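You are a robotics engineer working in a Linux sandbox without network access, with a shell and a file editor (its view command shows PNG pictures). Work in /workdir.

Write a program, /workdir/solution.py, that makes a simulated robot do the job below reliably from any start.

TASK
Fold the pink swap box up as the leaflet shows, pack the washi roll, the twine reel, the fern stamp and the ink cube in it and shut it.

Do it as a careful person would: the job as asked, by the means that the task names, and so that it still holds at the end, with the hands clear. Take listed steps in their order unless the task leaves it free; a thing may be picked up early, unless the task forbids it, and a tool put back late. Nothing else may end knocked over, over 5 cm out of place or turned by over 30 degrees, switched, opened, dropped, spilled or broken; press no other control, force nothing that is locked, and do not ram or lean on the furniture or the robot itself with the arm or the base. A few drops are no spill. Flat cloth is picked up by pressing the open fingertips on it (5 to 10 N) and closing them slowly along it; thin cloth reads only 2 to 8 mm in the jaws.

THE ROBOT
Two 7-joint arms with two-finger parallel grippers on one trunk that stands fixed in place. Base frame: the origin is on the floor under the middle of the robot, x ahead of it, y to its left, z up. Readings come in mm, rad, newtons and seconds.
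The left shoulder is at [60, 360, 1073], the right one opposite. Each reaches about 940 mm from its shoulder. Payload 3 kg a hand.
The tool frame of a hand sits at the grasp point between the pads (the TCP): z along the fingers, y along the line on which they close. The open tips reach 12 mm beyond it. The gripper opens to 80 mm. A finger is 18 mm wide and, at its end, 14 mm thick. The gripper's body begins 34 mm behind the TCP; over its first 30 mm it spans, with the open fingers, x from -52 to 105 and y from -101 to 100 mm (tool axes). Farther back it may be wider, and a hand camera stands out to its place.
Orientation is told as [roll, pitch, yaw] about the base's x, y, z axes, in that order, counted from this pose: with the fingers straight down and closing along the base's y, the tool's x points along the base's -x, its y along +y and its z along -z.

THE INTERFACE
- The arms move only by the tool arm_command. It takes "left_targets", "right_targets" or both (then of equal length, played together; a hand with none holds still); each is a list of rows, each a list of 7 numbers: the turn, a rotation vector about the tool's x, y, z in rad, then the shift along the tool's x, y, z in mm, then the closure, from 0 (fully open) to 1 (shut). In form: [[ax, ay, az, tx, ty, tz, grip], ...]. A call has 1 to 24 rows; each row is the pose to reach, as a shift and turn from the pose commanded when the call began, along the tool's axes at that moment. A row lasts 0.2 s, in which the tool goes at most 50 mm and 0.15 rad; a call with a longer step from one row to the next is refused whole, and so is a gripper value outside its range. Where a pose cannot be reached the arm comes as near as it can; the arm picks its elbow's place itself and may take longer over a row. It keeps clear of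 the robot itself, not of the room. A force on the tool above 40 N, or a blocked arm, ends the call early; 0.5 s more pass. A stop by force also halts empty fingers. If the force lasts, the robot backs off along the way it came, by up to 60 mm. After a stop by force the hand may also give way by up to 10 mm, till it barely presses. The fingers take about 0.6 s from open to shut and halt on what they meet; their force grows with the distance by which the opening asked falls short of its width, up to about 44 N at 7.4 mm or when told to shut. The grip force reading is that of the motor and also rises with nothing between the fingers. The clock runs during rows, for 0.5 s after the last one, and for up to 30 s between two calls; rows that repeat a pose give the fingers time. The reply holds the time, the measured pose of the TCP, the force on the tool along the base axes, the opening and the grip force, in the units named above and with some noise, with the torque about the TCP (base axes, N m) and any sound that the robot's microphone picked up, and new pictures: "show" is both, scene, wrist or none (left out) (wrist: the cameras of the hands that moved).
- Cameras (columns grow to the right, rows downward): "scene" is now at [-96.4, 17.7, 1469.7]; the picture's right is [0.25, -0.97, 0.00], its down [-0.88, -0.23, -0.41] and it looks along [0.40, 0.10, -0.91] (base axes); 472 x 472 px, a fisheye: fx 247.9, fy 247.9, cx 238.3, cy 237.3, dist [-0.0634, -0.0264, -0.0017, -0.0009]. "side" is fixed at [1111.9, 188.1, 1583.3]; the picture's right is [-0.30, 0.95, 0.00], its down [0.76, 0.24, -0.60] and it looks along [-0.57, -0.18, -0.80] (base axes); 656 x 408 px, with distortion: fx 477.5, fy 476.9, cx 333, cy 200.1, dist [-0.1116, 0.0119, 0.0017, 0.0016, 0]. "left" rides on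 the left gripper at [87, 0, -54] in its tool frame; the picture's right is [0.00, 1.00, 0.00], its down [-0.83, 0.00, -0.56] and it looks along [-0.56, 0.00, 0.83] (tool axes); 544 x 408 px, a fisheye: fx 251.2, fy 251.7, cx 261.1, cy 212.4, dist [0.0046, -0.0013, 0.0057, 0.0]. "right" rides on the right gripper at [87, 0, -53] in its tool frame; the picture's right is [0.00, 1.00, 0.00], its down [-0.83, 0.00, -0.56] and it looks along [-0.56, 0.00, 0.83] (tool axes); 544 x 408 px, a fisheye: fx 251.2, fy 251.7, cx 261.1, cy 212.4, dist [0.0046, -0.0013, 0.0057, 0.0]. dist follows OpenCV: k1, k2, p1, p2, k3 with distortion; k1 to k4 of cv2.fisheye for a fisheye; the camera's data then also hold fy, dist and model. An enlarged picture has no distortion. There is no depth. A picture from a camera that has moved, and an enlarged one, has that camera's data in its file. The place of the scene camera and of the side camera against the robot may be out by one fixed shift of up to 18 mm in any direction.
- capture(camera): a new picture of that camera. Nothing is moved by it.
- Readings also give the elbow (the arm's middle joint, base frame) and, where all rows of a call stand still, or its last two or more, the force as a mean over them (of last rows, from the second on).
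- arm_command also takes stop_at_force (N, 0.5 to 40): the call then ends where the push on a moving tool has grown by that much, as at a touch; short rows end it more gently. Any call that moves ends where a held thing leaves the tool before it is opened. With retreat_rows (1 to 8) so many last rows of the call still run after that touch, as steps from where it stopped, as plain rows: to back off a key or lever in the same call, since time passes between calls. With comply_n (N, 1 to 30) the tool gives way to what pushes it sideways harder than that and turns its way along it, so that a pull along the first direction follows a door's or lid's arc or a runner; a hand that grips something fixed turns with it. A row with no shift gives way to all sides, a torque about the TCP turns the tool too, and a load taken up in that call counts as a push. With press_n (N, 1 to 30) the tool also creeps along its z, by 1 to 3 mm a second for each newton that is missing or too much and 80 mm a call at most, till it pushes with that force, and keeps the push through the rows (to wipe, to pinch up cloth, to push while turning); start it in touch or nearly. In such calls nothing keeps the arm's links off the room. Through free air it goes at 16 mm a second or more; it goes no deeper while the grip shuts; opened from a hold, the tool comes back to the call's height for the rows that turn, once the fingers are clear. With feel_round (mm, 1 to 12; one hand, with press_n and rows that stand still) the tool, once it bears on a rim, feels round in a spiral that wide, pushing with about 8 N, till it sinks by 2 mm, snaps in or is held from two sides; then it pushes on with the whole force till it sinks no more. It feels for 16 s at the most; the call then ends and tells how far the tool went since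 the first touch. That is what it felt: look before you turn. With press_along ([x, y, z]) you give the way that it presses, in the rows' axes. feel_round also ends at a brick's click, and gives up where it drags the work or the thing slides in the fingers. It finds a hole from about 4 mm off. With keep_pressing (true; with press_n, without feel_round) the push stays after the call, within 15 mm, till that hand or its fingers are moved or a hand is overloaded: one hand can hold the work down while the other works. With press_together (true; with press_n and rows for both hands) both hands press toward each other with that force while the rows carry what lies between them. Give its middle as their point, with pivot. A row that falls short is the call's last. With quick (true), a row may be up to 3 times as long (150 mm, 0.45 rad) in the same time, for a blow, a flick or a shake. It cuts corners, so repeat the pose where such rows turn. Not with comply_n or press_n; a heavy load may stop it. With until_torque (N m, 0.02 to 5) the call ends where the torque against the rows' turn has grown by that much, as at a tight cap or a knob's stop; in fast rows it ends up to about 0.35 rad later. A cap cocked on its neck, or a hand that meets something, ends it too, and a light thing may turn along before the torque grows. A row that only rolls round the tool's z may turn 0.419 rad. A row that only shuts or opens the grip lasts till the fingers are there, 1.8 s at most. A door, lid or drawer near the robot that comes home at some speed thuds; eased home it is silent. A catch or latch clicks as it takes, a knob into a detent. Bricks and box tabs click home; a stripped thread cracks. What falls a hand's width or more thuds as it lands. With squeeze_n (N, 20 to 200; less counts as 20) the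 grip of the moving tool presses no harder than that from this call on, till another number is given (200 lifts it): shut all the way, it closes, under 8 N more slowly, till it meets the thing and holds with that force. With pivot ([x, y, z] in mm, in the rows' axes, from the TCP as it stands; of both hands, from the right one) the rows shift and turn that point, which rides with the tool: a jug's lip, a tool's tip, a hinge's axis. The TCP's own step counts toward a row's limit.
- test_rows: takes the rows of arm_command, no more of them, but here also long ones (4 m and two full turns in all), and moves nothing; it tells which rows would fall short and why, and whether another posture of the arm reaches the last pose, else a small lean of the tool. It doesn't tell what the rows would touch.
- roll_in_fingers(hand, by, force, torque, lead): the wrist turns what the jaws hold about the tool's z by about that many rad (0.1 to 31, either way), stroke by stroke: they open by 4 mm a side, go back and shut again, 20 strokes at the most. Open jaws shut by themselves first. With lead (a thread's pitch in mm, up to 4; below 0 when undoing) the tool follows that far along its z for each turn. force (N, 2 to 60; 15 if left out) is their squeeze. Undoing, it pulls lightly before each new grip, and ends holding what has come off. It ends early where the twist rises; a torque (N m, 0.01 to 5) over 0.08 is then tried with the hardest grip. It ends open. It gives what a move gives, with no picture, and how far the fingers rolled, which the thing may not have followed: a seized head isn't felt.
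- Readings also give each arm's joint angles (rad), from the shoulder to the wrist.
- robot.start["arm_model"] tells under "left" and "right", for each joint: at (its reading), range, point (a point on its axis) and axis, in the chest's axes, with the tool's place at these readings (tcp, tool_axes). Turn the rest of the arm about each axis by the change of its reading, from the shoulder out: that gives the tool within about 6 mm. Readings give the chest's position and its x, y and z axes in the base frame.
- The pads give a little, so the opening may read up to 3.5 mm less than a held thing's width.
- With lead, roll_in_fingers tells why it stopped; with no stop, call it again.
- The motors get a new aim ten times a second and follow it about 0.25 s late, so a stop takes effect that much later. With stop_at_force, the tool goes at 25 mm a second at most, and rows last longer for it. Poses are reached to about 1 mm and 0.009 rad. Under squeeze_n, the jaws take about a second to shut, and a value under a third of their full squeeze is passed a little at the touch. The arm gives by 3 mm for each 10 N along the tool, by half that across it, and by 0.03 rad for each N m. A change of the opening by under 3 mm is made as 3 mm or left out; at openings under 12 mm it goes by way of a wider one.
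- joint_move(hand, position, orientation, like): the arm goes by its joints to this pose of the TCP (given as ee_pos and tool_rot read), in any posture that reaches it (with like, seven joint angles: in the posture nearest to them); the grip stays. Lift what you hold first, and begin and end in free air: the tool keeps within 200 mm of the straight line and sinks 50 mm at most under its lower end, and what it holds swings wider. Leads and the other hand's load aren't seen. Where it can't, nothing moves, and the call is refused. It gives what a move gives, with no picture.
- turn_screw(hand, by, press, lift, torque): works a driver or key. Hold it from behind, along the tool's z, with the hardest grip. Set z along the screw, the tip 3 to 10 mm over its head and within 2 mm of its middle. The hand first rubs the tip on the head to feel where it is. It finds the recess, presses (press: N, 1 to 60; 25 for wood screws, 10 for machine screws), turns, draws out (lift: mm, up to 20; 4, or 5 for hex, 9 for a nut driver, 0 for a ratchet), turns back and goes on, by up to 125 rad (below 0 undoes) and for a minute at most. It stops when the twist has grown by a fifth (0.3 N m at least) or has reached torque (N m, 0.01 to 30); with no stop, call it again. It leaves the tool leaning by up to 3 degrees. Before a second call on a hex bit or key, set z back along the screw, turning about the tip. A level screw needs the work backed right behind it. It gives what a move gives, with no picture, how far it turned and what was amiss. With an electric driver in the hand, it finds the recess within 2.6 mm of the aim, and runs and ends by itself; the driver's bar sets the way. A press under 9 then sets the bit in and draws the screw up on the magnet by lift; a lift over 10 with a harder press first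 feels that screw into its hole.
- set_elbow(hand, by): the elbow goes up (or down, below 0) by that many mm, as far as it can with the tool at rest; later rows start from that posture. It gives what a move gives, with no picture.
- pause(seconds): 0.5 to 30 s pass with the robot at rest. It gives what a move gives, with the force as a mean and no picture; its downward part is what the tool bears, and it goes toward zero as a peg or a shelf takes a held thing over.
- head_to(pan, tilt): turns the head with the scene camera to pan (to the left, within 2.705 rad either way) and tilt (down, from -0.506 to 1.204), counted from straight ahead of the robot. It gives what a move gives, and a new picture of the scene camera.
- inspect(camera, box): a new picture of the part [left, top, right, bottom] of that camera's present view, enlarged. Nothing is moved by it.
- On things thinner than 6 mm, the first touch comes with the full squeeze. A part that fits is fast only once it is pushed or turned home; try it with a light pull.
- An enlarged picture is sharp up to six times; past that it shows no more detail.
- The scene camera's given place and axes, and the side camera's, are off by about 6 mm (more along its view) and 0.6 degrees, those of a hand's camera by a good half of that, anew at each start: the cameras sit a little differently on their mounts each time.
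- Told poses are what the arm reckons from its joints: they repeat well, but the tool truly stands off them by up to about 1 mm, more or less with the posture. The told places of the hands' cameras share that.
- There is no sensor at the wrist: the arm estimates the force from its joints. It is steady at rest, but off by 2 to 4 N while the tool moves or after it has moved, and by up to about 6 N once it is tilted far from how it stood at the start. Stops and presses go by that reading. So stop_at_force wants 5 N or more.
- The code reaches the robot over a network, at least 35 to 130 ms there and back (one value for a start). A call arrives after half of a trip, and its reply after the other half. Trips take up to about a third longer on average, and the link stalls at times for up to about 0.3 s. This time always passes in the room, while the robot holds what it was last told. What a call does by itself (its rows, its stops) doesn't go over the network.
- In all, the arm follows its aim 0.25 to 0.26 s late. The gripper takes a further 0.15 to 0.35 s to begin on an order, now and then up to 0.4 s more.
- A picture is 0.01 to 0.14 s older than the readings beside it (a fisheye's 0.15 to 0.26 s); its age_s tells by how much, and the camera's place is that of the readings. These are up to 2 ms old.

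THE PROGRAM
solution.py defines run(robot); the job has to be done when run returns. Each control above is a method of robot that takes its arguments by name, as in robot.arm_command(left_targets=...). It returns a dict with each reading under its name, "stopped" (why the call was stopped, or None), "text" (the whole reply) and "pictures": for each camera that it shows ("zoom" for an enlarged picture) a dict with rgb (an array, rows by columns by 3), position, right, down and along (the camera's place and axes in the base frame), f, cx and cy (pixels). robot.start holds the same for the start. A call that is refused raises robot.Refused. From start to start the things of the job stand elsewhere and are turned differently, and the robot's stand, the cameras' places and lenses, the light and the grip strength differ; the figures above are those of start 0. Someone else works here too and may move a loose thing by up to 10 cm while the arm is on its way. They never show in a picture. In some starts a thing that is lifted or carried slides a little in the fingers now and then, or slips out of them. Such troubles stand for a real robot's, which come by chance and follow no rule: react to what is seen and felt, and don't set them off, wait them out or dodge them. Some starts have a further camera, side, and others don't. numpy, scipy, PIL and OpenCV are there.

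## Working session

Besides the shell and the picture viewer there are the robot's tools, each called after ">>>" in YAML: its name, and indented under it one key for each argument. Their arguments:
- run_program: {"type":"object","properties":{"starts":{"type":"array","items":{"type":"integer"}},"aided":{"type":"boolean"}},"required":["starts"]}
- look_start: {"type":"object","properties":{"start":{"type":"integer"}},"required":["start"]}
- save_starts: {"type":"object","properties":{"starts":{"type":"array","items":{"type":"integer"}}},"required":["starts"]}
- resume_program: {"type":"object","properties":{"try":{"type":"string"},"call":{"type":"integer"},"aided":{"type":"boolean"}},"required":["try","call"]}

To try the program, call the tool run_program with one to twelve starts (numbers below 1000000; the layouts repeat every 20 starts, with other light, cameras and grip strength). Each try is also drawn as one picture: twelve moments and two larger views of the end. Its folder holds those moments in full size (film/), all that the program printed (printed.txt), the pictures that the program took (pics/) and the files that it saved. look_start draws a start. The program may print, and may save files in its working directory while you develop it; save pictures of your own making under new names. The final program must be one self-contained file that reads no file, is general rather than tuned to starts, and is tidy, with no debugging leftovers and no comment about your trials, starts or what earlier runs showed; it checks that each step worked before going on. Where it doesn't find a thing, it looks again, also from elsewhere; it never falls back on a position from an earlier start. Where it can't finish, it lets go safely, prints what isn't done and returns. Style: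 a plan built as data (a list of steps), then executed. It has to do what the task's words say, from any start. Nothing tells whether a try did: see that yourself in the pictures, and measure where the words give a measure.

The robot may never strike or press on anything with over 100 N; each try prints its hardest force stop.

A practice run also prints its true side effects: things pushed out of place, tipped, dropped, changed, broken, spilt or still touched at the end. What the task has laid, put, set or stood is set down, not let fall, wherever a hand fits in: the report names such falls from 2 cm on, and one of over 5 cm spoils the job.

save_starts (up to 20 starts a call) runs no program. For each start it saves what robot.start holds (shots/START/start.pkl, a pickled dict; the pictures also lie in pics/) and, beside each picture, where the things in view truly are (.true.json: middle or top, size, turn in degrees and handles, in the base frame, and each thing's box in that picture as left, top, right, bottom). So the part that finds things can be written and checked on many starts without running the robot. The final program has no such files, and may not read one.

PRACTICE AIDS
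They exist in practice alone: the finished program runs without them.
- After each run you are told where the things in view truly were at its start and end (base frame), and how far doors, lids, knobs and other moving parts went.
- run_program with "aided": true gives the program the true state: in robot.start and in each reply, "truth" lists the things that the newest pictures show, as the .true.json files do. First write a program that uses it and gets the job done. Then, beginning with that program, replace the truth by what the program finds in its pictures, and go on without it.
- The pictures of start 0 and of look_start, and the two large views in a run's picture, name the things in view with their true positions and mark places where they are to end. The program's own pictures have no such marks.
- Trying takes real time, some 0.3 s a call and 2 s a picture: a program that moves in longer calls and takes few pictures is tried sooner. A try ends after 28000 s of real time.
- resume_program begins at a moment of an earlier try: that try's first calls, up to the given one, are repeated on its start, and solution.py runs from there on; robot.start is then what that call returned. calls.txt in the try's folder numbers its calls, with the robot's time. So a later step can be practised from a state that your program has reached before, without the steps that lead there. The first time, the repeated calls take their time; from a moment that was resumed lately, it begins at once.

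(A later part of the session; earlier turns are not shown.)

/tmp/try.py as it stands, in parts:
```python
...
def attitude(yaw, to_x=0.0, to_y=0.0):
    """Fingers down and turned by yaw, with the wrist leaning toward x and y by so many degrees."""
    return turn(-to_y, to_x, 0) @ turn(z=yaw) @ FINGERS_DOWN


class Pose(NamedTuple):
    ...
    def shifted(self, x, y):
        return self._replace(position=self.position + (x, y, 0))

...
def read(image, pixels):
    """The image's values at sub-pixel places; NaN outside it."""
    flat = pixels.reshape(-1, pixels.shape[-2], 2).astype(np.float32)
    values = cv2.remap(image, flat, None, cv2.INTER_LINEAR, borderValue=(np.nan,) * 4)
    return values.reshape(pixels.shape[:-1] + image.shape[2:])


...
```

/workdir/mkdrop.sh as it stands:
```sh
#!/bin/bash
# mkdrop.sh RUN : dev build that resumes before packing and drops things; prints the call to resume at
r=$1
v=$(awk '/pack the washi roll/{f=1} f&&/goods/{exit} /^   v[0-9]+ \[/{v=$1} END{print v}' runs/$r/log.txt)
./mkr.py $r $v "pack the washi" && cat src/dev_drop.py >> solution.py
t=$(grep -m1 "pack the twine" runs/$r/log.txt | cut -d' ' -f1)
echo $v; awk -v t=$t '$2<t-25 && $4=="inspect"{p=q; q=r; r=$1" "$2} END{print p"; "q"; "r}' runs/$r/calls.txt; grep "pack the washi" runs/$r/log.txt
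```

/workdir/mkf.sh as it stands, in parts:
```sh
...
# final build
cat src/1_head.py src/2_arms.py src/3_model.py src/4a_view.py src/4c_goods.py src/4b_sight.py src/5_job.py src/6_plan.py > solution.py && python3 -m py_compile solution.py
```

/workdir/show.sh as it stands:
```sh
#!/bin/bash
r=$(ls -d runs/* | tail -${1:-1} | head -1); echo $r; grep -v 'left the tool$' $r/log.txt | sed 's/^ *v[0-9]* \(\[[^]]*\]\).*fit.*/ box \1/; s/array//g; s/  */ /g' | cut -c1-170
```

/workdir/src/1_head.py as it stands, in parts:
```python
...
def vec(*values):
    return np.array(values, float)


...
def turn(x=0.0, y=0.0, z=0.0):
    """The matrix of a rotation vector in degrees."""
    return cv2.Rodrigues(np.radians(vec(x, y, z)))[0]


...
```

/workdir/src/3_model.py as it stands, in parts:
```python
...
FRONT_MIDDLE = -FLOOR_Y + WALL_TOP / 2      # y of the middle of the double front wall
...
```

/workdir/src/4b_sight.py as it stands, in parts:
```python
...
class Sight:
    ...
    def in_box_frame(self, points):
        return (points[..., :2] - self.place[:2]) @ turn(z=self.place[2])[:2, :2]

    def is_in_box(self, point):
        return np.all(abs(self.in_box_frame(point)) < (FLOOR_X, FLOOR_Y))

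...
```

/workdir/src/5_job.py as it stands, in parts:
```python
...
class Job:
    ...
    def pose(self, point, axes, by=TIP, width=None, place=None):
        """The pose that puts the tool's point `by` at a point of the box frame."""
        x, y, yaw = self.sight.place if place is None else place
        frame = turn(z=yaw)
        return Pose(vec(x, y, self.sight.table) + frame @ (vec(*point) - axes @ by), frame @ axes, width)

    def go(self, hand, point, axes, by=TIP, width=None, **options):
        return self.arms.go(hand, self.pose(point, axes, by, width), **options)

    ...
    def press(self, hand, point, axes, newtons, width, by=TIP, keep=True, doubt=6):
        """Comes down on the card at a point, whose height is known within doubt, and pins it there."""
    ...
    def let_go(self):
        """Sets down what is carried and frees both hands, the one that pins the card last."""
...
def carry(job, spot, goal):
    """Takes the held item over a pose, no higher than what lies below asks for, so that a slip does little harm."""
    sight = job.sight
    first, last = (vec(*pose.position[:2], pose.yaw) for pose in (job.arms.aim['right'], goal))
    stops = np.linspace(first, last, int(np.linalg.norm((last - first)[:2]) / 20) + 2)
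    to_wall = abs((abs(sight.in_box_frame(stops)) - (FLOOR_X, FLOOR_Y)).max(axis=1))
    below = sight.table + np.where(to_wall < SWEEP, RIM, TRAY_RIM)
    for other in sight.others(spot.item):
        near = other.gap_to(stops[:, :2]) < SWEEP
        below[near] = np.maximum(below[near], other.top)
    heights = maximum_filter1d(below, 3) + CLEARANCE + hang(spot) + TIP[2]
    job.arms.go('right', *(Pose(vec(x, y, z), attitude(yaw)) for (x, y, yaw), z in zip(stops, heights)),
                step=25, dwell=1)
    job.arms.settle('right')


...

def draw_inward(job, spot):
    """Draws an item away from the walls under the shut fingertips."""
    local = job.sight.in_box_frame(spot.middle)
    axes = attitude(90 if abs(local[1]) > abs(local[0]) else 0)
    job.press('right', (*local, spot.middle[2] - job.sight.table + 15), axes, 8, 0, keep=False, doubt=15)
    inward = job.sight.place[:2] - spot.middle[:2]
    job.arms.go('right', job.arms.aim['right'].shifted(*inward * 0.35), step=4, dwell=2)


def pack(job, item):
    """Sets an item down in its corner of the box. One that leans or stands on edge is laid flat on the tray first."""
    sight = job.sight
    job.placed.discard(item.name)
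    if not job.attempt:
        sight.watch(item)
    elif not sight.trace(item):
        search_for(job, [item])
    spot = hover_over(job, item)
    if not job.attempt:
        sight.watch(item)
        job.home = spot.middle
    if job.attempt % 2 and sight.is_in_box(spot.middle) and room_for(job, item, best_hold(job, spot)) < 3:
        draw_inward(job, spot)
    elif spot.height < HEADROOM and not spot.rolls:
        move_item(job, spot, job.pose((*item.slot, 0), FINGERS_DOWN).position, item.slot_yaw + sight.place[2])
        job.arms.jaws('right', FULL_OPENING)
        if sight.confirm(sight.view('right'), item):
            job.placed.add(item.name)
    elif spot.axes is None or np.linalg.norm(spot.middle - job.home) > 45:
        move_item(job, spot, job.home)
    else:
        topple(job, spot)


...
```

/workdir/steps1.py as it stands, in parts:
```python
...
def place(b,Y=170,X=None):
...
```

```bash
cd /workdir; ./show.sh
```

```text
runs/085_start136
 box [522.8 68.9 0.7]
803 pack the washi roll
803 slide the box into place
 box [533. 59. 0.7]
 v3 goods washi 0 0.89 [ 1. 1.5 -0.9] tilt 0
 move washi roll h20 slot yaw 90 w 61 room 19 [ 87.1 -155.6]
 DROP washi roll still at [ 47. -42.]
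 box [532.9 59.3 0.7]
 v5 trace washi 0.72 (([0.1, 0.8, 3.7]), 'at', ([ 46.6, -43.9]), 13, 'tilt', 0) 0.5s
 v6 goods washi 0 0.42 [1.1 0.8 0.1] 0.53 [ 1.1 -9.7 12.6] tilt 0
 draw inward, room -3.1
 box [519.1 73.6 0.6]
874 slide the box into place
 box [533.8 58.2 0.2]
 v9 trace washi 0.74 (([0.8, 0. , 3.4]), 'at', ([ 46. , -43.4]), 13, 'tilt', 0) 0.6s
 v10 goods washi 0 0.42 [1.8 0.5 0.1] 0.53 [ 1.8 -10.5 12.6] tilt 0
 move washi roll ball home yaw 90 w 55 room -3 [ 46.9 -43.3]
Trouble in "pack the washi roll": the fingers met something beside the washi roll
 box [535.4 58.1 0.6]
 v12 trace washi 0.74 (([ 0.6, -2.5, 3.8]), 'at', ([ 46.2, -43.6]), 13, 'tilt', 0) 0.6s
 v13 goods washi 0 0.39 [1.1 0.5 0.1] 0.52 [ 1.6 -11. 12.6] tilt 0
 draw inward, room -3.1
 box [520. 73.9 0.7]
939 slide the box into place
 box [533.6 58.8 0.3]
 v16 trace washi 0.66 (([ 0.4, -1.3, 3.6]), 'at', ([ 46.1, -44.1]), 13, 'tilt', 0) 0.5s
 v17 goods washi 0 0.39 [0.9 2.2 0.1] 0.52 [ 0.9 -9.3 12.6] tilt 0
 move washi roll ball home yaw 90 w 55 room -3 [ 46.5 -45.4]
Trouble in "pack the washi roll": the fingers met something beside the washi roll
 box [533.9 58.8 0.6]
 v19 trace washi 0.69 (([ 0.7, -3.3, 4.1]), 'at', ([ 45.7, -44.3]), 13, 'tilt', 0) 0.5s
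 v20 goods washi 0 0.39 [1.2 0.7 0.1] 0.52 [ 1.7 -10.3 12.6] tilt 0
 draw inward, room -2.7
 box [518.5 75.1 0.3]
997 slide the box into place
 box [533.3 59.4 0.6]
 v23 trace washi 0.73 (([0.8, 0. , 3.7]), 'at', ([ 45.2, -43.9]), 13, 'tilt', 0) 0.5s
 v24 goods washi 0 0.41 [1.3 0.5 0.1] 0.53 [ 1.8 -10. 12.6] tilt 0
 move washi roll ball home yaw 90 w 55 room -3 [ 46.1 -43.9]
Trouble in "pack the washi roll": the fingers met something beside the washi roll
 box [534.1 59.5 0.8]
 v26 trace washi 0.73 (([ 0.7, -2.5, 3.9]), 'at', ([ 45.3, -44.2]), 13, 'tilt', 0) 0.5s
 v27 goods washi 0 0.39 [1.2 0.5 0.1] 0.52 [ 1.7 -10.5 12.6] tilt 0
 draw inward, room -3.1
 box [519.4 74.7 0.7]
1056 slide the box into place
 box [533.5 60. 0.6]
 v30 trace washi 0.68 (([0.7, 1.3, 3.5]), 'at', ([ 45.1, -44.4]), 13, 'tilt', 0) 0.4s
 v31 goods washi 0 0.42 [1.2 1.3 0.1] 0.53 [ 1.2 -9.2 12.6] tilt 0
 move washi roll ball home yaw 90 w 55 room -3 [ 45.8 -43.2]
Trouble in "pack the washi roll": the fingers met something beside the washi roll
 box [534.4 59.9 0.9]
 v33 trace washi 0.71 (([0.7, 0.9, 3.3]), 'at', ([ 44.9, -44.5]), 13, 'tilt', 0) 0.4s
 v34 goods washi 0 0.42 [0.7 0.9 0.1] 0.53 [ 1.2 -10.1 12.6] tilt 0
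 draw inward, room -3.3
 box [519.1 73.9 0.9]
1117 slide the box into place
 box [532.9 59.9 0.6]
 v37 trace washi 0.68 (([0.6, 0.5, 3.4]), 'at', ([ 44.7, -44.4]), 13, 'tilt', 0) 0.4s
 v38 goods washi 0 0.42 [0.6 1.5 0.1] 0.53 [ 1.1 -10. 12.6] tilt 0
 move washi roll ball home yaw 90 w 59 room -3 [ 45.3 -43.9]
Trouble in "pack the washi roll": the box seems to have been moved
 box [528.6 62.9 -1.3]
 v40 trace washi 0.71 (([ 0.2, -2.6, 4.2]), 'at', ([ 49.5, -43.8]), 13, 'tilt', 0) 0.5s
 v41 goods washi 0 0.40 [0.7 0.9 0.1] 0.50 [ -0.3 -10.6 12.6] tilt 0
 draw inward, room -2.7
 box [513.4 78.9 -1.2]
1198 slide the box into place
 box [533.1 59.2 0.4]
 v44 trace washi 0.66 (([-2.5, -1.9, 4.2]), 'at', ([ 49.6, -43.6]), 13, 'tilt', 0) 0.5s
 v45 goods washi 0 0.41 [0. 1.1 0.1] 0.52 [ -0.5 -10.4 12.6] tilt 0
 move washi roll ball home yaw 90 w 55 room -3 [ 47.1 -45.5]
Trouble in "pack the washi roll": the washi roll met something on its way down
 box [529.6 61.5 -0.1]
 v47 trace washi 0.69 (([-1.6, -2.1, 5. ]), 'at', ([ 49.5, -43.4]), 13, 'tilt', 0) 0.5s
 v48 goods washi 0 0.81 [-0.1 0.4 0.1] 0.43 [-10.1 -1.1 12.6] tilt 0
 draw inward, room -2.5
 box [513.1 77.3 0.1]
Not done pack the washi roll
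```

```bash
cd /workdir; python3 - <<'EOF'
def rep(a,b):
    global s
    assert s.count(a)==1,(a,s.count(a)); s=s.replace(a,b)
p='src/5_job.py'; s=open(p).read()
i=s.index('def draw_inward('); j=s.index('def pack(')
s=s[:i]+'''def draw_inward(job, spot):
    """Draws an item out of a corner under the shut fingertips, while the left hand pins the lid."""
    x, y = job.sight.in_box_frame(spot.middle)
    job.press('left', (0, 200, 6), attitude(-90), 22, 76)
    job.press('right', (x, y, spot.middle[2] - job.sight.table + 15), attitude(90), 7, 0, keep=False, doubt=15)
    way = turn(z=job.sight.place[2]) @ (-0.15 * x, -0.5 * y, 0)
    job.arms.go('right', job.arms.aim['right'].shifted(*way[:2]), step=4, dwell=2)
    job.let_go()


'''+s[j:]
rep('''    first, last = (vec(*pose.position[:2], pose.yaw) for pose in (job.arms.aim['right'], goal))
    stops = np.linspace(first, last, int(np.linalg.norm((last - first)[:2]) / 20) + 2)
''','''    poses = [job.arms.aim['right'], goal]
    if sight.is_in_box(poses[0].position) != sight.is_in_box(goal.position):      # keeps away from the corners
        poses.insert(1, job.pose((0, FRONT_MIDDLE, 0), attitude((poses[0].yaw + goal.yaw) / 2)))
    turns = [vec(*pose.position[:2], pose.yaw) for pose in poses]
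    stops = np.vstack([turns[0]] + [np.linspace(a, b, int(np.linalg.norm((b - a)[:2]) / 20) + 2)[1:]
                                    for a, b in zip(turns, turns[1:])])
''')
open(p,'w').write(s)
EOF
./mkdrop.sh 068_start136
```

```text
v22
461 801.1; 464 809.0; 474 822.9
801 pack the washi roll
```

>>> resume_program:
  try: "068_start136"
  call: 461
  aided: true

```text
start 136: the program ran to its end; ended at 1435 s after 420 calls; force stops 0; side effects: ink cube was let fall 5 cm into its place; picture: runs/086_start136/film.png
truly, at the start (base frame, mm): pink swap box middle [589.0, 172.0, 761.0], turned 13.0 degrees; washi roll middle [621.0, -97.0, 774.0], turned -87.0 degrees; pink swap box inside top [588.0, 174.0, 763.0], turned 13.0 degrees; twine reel middle [625.0, -177.0, 779.0], turned -87.0 degrees; fern stamp middle [541.0, -100.0, 775.0], turned -83.0 degrees; ink cube middle [545.0, -180.0, 774.0], turned -92.0 degrees; pink swap box left back ear middle [473.0, 248.0, 761.0], turned to 0.0 degrees (shut 90.0, open 0.0); cream goods tray middle [583.0, -138.0, 766.0], turned -87.0 degrees; pink swap box back wall middle [565.0, 270.0, 761.0], turned to -0.0 degrees (shut 90.0, open 0.0); pink swap box left side middle [495.0, 150.0, 761.0], turned to 0.0 degrees (shut 90.0, open 0.0); pink swap box left lid wing middle [459.0, 346.0, 761.0], turned to 0.0 degrees (shut 90.0, open 0.0); pink swap box lid middle [543.0, 363.0, 761.0], turned to 0.0 degrees (shut 90.0, open 0.0); pink swap box right back ear middle [658.0, 292.0, 761.0], turned to 0.0 degrees (shut 90.0, open 0.0); pink swap box right side middle [682.0, 195.0, 761.0], turned to 0.0 degrees (shut 90.0, open 0.0); journal cover middle [832.0, -235.0, 799.0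], turned to -0.0 degrees (shut 0.0, open 192.0); pink swap box left front ear middle [519.0, 50.0, 761.0], turned to -0.0 degrees (shut 90.0, open 0.0)
truly, at the end (base frame, mm): pink swap box middle [534.0, 59.0, 761.0], turned 0.0 degrees; washi roll middle [505.0, 99.0, 773.0], turned 11.0 degrees; pink swap box inside top [534.0, 61.0, 763.0], turned 0.0 degrees; twine reel middle [560.0, 101.0, 778.0], turned 88.0 degrees; fern stamp middle [563.0, 36.0, 774.0], turned 0.0 degrees; ink cube middle [504.0, 37.0, 773.0], turned 180.0 degrees; pink swap box lid flap middle [535.0, 324.0, 801.0], turned to 96.3 degrees (shut 90.0, open 0.0); pink swap box lid middle [535.0, 255.0, 774.0], turned to 4.0 degrees (shut 90.0, open 0.0); pink swap box wall top middle [534.0, -17.0, 805.0], turned to 87.1 degrees (shut 90.0, open 0.0); pink swap box left lid wing middle [457.0, 256.0, 789.0], turned to 58.0 degrees (shut 90.0, open 0.0); pink swap box right lid wing middle [614.0, 256.0, 788.0], turned to 53.6 degrees (shut 90.0, open 0.0); cream goods tray middle [584.0, -138.0, 766.0], turned -88.0 degrees; pink swap box front wall middle [534.0, -20.0, 783.0], turned to 89.3 degrees (shut 90.0, open 0.0); pink swap box inner wall middle [534.0, -13.0, 784.0], turned to 92.0 degrees (shut 90.0, open 0.0); pink swap box back wall middle [534.0, 160.0, 763.0], turned to 3.8 degrees (shut 90.0, open 0.0); pink swap box left back ear middle [484.0, 136.0, 783.0], turned to 88.9 degrees (shut 90.0, open 0.0)
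truly, parts that move: pink swap box left back ear turns from 90 (shut) to 0 (open) degrees: 0 at the start, 0 to 89.1 on the way, 88.9 at the end; pink swap box back wall turns from 90 (shut) to 0 (open) degrees: -0 at the start, -0.1 to 8.3 on the way, 3.8 at the end; pink swap box left side turns from 90 (shut) to 0 (open) degrees: 0 at the start, 0 to 89.4 on the way, 89.3 at the end; pink swap box left lid wing turns from 90 (shut) to 0 (open) degrees: 0 at the start, 0 to 58.1 on the way, 58 at the end; pink swap box lid turns from 90 (shut) to 0 (open) degrees: 0 at the start, 0 to 6.5 on the way, 4 at the end; pink swap box right back ear turns from 90 (shut) to 0 (open) degrees: 0 at the start, 0 to 89.2 on the way, 88.9 at the end; pink swap box right side turns from 90 (shut) to 0 (open) degrees: 0 at the start, 0 to 89.4 on the way, 88.9 at the end; journal cover turns from 0 (shut) to 192 (open) degrees: -0 at the start, -0 to -0 on the way, -0 at the end
Trouble in "pack the washi roll": left the tool
Trouble in "pack the washi roll": stopped in row 2 (right hand): the held thing left the tool; the commanded pose is now the measured one
Trouble in "pack the washi roll": the fingers met something beside the washi roll
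Trouble in "pack the twine reel": left the tool
Trouble in "pack the twine reel": the fingers met something beside the twine reel
Trouble in "pack the twine reel": the fingers met something beside the twine reel
Trouble in "pack the fern stamp": left the tool
Trouble in "pack the ink cube": left the tool
The box part is done
```

```bash
cd /workdir; ./show.sh
```

```text
runs/086_start136
 box [522.9 68.9 0.7]
803 pack the washi roll
803 slide the box into place
 box [533.6 59.5 0.6]
 v3 goods washi 0 0.89 [ 1. 1.5 -0.9] tilt 0
 move washi roll h20 slot yaw 90 w 61 room 19 [ 86.8 -155.9]
 DROP washi roll still at [ 43. -51.]
 box [533.4 59.6 0.5]
 v5 trace washi 0.83 (([ 4. , -1.1, -5.3]), 'at', ([ 43.2, -49. ]), 26, 'tilt', 49) 0.5s
 v6 goods washi 0 0.40 [-11. 29.9 -12.9] 0.58 [ 1. -8.6 -0.4] tilt 49
 draw inward, room -3.5
 box [533.1 59.3 0.6]
 v8 trace washi 0.64 (([ 1.1, -3.3, 7.6]), 'at', ([ 46.6, -31.8]), 26, 'tilt', 90) 0.5s
 v9 goods washi 0 0.39 [ -6.9 9.7 -12.9] 0.81 [ 0.1 1.2 -0.4] tilt 90
 move washi roll h45 home yaw 2 w 36 room 8 [ 46.7 -30.6]
Trouble in "pack the washi roll": stopped in row 2 (right hand): the held thing left the tool; the commanded pose is now the measured one
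 box [533.1 58.2 0.4]
 v11 trace washi 0.70 (([ 0.7, -1. , 3.6]), 'at', ([ 42.6, -47.5]), 13, 'tilt', 0) 0.5s
 v12 goods washi 0 0.36 [1.7 2. 0.1] 0.50 [ 1.7 -9. 12.6] tilt 0
 draw inward, room -3.0
 box [533.1 58.3 0.3]
 v14 trace washi 0.78 (([1.4, 0.2, 4.4]), 'at', ([ 37.8, -24.5]), 13, 'tilt', 0) 0.5s
 v15 goods washi 0 0.82 [1.4 0.7 0.1] 0.44 [-7.1 -4.8 12.6] tilt 0
 move washi roll h20 slot yaw 27 w 55 room 5 [ 39.2 -23.8]
Trouble in "pack the washi roll": the fingers met something beside the washi roll
 box [533.3 55.5 -0.2]
 v17 trace washi 0.79 (([ 0.4, -0.2, 3.7]), 'at', ([ 38.7, -23.4]), 13, 'tilt', 0) 0.5s
 v18 goods washi 0 0.83 [-0.1 0.3 0.1] 0.44 [-8.6 -4.7 12.6] tilt 0
 move washi roll h20 slot yaw 152 w 55 room 5 [ 38.7 -23.1]
 v19 goods washi 0 0.83 [1.4 1.1 0.1] tilt 0
 box [533.7 54.4 -0.2]
988 pack the twine reel
 v21 goods twine 0 0.94 [ 0.5 1. -0.9] tilt 0
 move twine reel h30 slot yaw 90 w 52 room 24 [ 92.4 -230.1]
 DROP twine reel still at [ 42. -43.]
 box [533.6 54.4 -0.2]
 v23 trace twine 0.77 (([ 2.8, -2.9, 2.1]), 'at', ([ 43.5, -44.2]), 18, 'tilt', 0) 0.5s
 v24 goods twine 0 0.66 [0.3 1.1 0.1] 0.46 [-3.2 24.1 3.1] tilt 0
 draw inward, room -3.1
 box [533.9 54.3 -0.1]
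 v26 trace twine 0.71 (([ 2.7, -2.3, 2.4]), 'at', ([ 42.2, -42.2]), 18, 'tilt', 0) 0.6s
 v27 goods twine 0 0.69 [0.7 0.7 0.1] 0.44 [-2.8 24.7 3.1] tilt 0
 move twine reel h30 slot yaw 135 w 42 room -2 [ 42.9 -41.5]
Trouble in "pack the twine reel": the fingers met something beside the twine reel
 box [532.8 51.3 -1. ]
 v29 trace twine 0.76 (([ 4.1, -3.7, 2.2]), 'at', ([ 42. , -42.5]), 18, 'tilt', 0) 0.5s
 v30 goods twine 0 0.69 [1.6 0.8 0.1] 0.44 [-1.9 23.3 3.1] tilt 0
 draw inward, room -3.2
 box [532.9 51. -1. ]
 v32 trace twine 0.74 (([ 2.8, -3.2, 3.5]), 'at', ([ 40.8, -39.3]), 18, 'tilt', 0) 0.5s
 v33 goods twine 0 0.74 [ 1.3 -0.2 0.1] 0.45 [-2.2 23.8 3.1] tilt 0
 move twine reel h30 slot yaw 136 w 42 room -1 [ 42.1 -39.5]
Trouble in "pack the twine reel": the fingers met something beside the twine reel
 box [536.9 47.9 -3. ]
 v35 trace twine 0.72 (([ 1.9, -1.9, 3.9]), 'at', ([ 41.2, -38.8]), 18, 'tilt', 0) 0.4s
 v36 goods twine 0 0.77 [0.4 1.1 0.1] 0.45 [-1.1 25.1 3.1] tilt 0
 draw inward, room 0.3
 box [536.9 47.6 -3. ]
 v38 trace twine 0.71 (([ 1.8, -0.6, 3.2]), 'at', ([ 39. , -34.6]), 18, 'tilt', 0) 0.5s
 v39 goods twine 0 0.79 [1.3 0.4 0.1] 0.41 [-22.7 7.9 3.1] tilt 0
 move twine reel h30 slot yaw 141 w 42 room 3 [ 40.3 -34.1]
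 v40 goods twine 0 0.77 [-0.2 0.5 0.1] tilt 0
 box [538.1 42.3 -3.1]
1186 pack the fern stamp
 v42 goods fern 0 0.86 [ 1. 1. -0.9] tilt 0
 move fern stamp h22 slot yaw 98 w 50 room 43 [ 11.7 -140.9]
 DROP fern stamp still at [ 49. -44.]
 box [538.5 42.3 -2.9]
 v44 trace fern 0.77 (([-2.5, -1.3, 3.9]), 'at', ([ 47.3, -35. ]), 14, 'tilt', 0) 0.5s
 v45 goods fern 0 0.49 [-1. -0.3 0.1] 0.49 [-3.5 5.7 5.9] 0.45 [ 3.5 -0.8 12.9] 0.25 [22.5 17.7 0.1] tilt 0
 draw inward, room -2.0
 box [538.9 42. -2.9]
 v47 trace fern 0.73 (([ 3.2, -0.8, 4.4]), 'at', ([ 41. , -16.9]), 14, 'tilt', 0) 0.6s
 v48 goods fern 0 0.61 [0.7 0.7 0.1] 0.48 [1.2 1.2 5.9] 0.50 [ 9.7 -3.8 12.9] 0.25 [ 24.7 -35.8 0.1] tilt 0
 move fern stamp ball home yaw 159 w 68 room 4 [ 44.2 -17.6]
 box [539.1 38.8 -3.4]
1284 slide the box into place
 box [534. 59.8 0. ]
 v51 trace fern 0.80 (([-0.9, 0.3, 5.2]), 'at', ([ 8. , -158.8]), 15, 'tilt', 0) 0.4s
 v52 goods fern 0 0.86 [ 1.6 0.8 -0.9] 0.52 [ 1.1 -4.7 4.9] 0.49 [ 2.1 -15.7 11.9] 0.25 [-0.9 -8.2 -0.9] tilt 0
 move fern stamp h22 slot yaw 160 w 50 room 26 [ 9.6 -158.1]
 v53 goods fern 0 0.68 [1. 0.8 0.1] tilt 0
 box [534.2 59.9 0. ]
1338 pack the ink cube
 v55 goods ink c 0 0.88 [ 1. 0.5 -0.4] tilt 0
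 move ink cube h21 slot yaw 87 w 49 room 99 [ 11.7 -239.4]
 DROP ink cube still at [-51. -44.]
 box [534.2 59.8 0. ]
 v57 trace ink c 0.52 (([1.9, 0. , 1.9]), 'at', ([-50.2, -44.8]), 13, 'tilt', 0) 0.4s
 v58 goods ink c 0 0.54 [1.4 2.5 0.6] 0.36 [ 1.4 11.5 6.6] 0.24 [-1.6 7. 0.6] tilt 0
 draw inward, room -3.5
 box [534.2 59.7 0. ]
 v60 trace ink c 0.62 (([-1.7, 0.8, 1.8]), 'at', ([-42.2, -22.7]), 13, 'tilt', 0) 0.5s
 v61 goods ink c 0 0.67 [1.3 0.3 0.6] 0.23 [ 2.3 27.8 6.6] 0.25 [-5.7 33.8 0.6] tilt 0
 move ink cube h21 slot yaw 178 w 43 room 3 [-41. -22.4]
 v62 goods ink c 0 0.76 [1.2 0.7 0.6] tilt 0
 box [534.3 59.6 0. ]
The box part is done
```

```bash
cd /workdir; ls; wc -l src/*; cat mkf.sh mkdrop.sh show.sh; cat src/dev_drop.py
```

```text
__pycache__
arm.py
fake.py
lay.py
lib0.py
lib1.py
mk.sh
mkd.sh
mkdrop.sh
mkf.sh
mkr.py
my
pics
pp.sh
pr.sh
runs
sheet.py
shots
show.sh
solution.py
src
srch.py
srch2.py
srch3.py
start0
steps1.py
steps2.py
steps3.py
steps4.py
steps5.py
steps6.py
t1.py
t2.py
viz.py
vl.py
vs.py
    53 src/1_head.py
   185 src/2_arms.py
   144 src/3_model.py
   264 src/4a_view.py
   247 src/4b_sight.py
   109 src/4c_goods.py
   814 src/5_job.py
   103 src/6_plan.py
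    38 src/dev_drop.py
    83 src/dev_log.py
     6 src/dev_pack.py
     4 src/dev_quiet.py
    61 src/dev_sight.py
    24 src/dev_tail.py
  2135 total
#!/bin/bash
# final build
cat src/1_head.py src/2_arms.py src/3_model.py src/4a_view.py src/4c_goods.py src/4b_sight.py src/5_job.py src/6_plan.py > solution.py && python3 -m py_compile solution.py
#!/bin/bash
# mkdrop.sh RUN : dev build that resumes before packing and drops things; prints the call to resume at
r=$1
v=$(awk '/pack the washi roll/{f=1} f&&/goods/{exit} /^   v[0-9]+ \[/{v=$1} END{print v}' runs/$r/log.txt)
./mkr.py $r $v "pack the washi" && cat src/dev_drop.py >> solution.py
t=$(grep -m1 "pack the twine" runs/$r/log.txt | cut -d' ' -f1)
echo $v; awk -v t=$t '$2<t-25 && $4=="inspect"{p=q; q=r; r=$1" "$2} END{print p"; "q"; "r}' runs/$r/calls.txt; grep "pack the washi" runs/$r/log.txt
#!/bin/bash
r=$(ls -d runs/* | tail -${1:-1} | head -1); echo $r; grep -v 'left the tool$' $r/log.txt | sed 's/^ *v[0-9]* \(\[[^]]*\]\).*fit.*/ box \1/; s/array//g; s/  */ /g' | cut -c1-170

# ---- development: let things fall on the way
import random as _r, os as _os
_r.seed(_os.urandom(8))
DROPS={it.name:1 for it in ITEMS}; NOW=[None]; STEPS=4; WALLP=0.85; CORNER=True
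_carry0=carry
def carry(job,spot,goal):
    NOW[0]=spot.item if spot.height<HEADROOM and spot.is_upright else None
    if NOW[0] and DROPS[spot.item.name]>0 and CORNER and not job.sight.is_in_box(spot.middle):
        goal=job.pose((_r.choice((-1,1))*_r.uniform(42,52),-_r.uniform(42,52),13),goal.axes); CUR.append(1)
    try: _carry0(job,spot,goal)
    finally: NOW[0]=None
_m3=Arms.move
def m3(self,paths,step=45.0,swing=6.8,dwell=0,**k):
    it=NOW[0]
    if it and DROPS[it.name]>0 and not CUR[0].sight.is_in_box(self.aim['right'].position):
        DROPS[it.name]-=1
        rows=self._rows(paths,step,swing)['right']; job=CUR[0]; Y=[job.sight.in_box_frame(p.position)[1]+76 for p in rows]; W=[i for i,y in enumerate(Y) if -30<y<22]
        n=_r.choice(W) if W and _r.random()<WALLP else _r.randrange(1,len(rows))
        still=_r.random()<0.5
        if CORNER: n=len(rows)-1; still=True
        if still: rows=rows[:n+1]+[rows[n]._replace(width=self.opening('right')+7)]*3
        else: n=max(n-2,1); rows=rows[:n]+[p._replace(width=self.opening('right')+7) for p in (rows+rows[-1:]*2)[n:n+3]]
        _m3(self,{'right':rows},99,99)
        print('   DROP',it.name,'still' if still else 'moving','at',job.sight.in_box_frame(self.aim['right'].position).round())
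        raise Trouble('left the tool')
    return _m3(self,paths,step,swing,dwell,**k)
Arms.move=m3
_mi=move_item
def move_item(job,spot,place,yaw=None):
    h=best_hold(job,spot); print('   move',spot.item.name,'ball' if spot.axes is None else 'h%.0f'%spot.height,'home' if yaw is None else 'slot','yaw %.0f w %.0f room %.0f'%(h.yaw,h.width,min(room_for(job,spot.item,h),99)),job.sight.in_box_frame(h.position)); _mi(job,spot,place,yaw)
object.__setattr__
_tp=topple
def topple(job,spot): print('   topple'); _tp(job,spot)
for _s in PLAN:
    if _s.act is pack: object.__setattr__(_s,'tries',14)
_di=draw_inward
def draw_inward(job,spot): print('   draw inward, room %.1f'%room_for(job,spot.item,best_hold(job,spot))); _di(job,spot)
```

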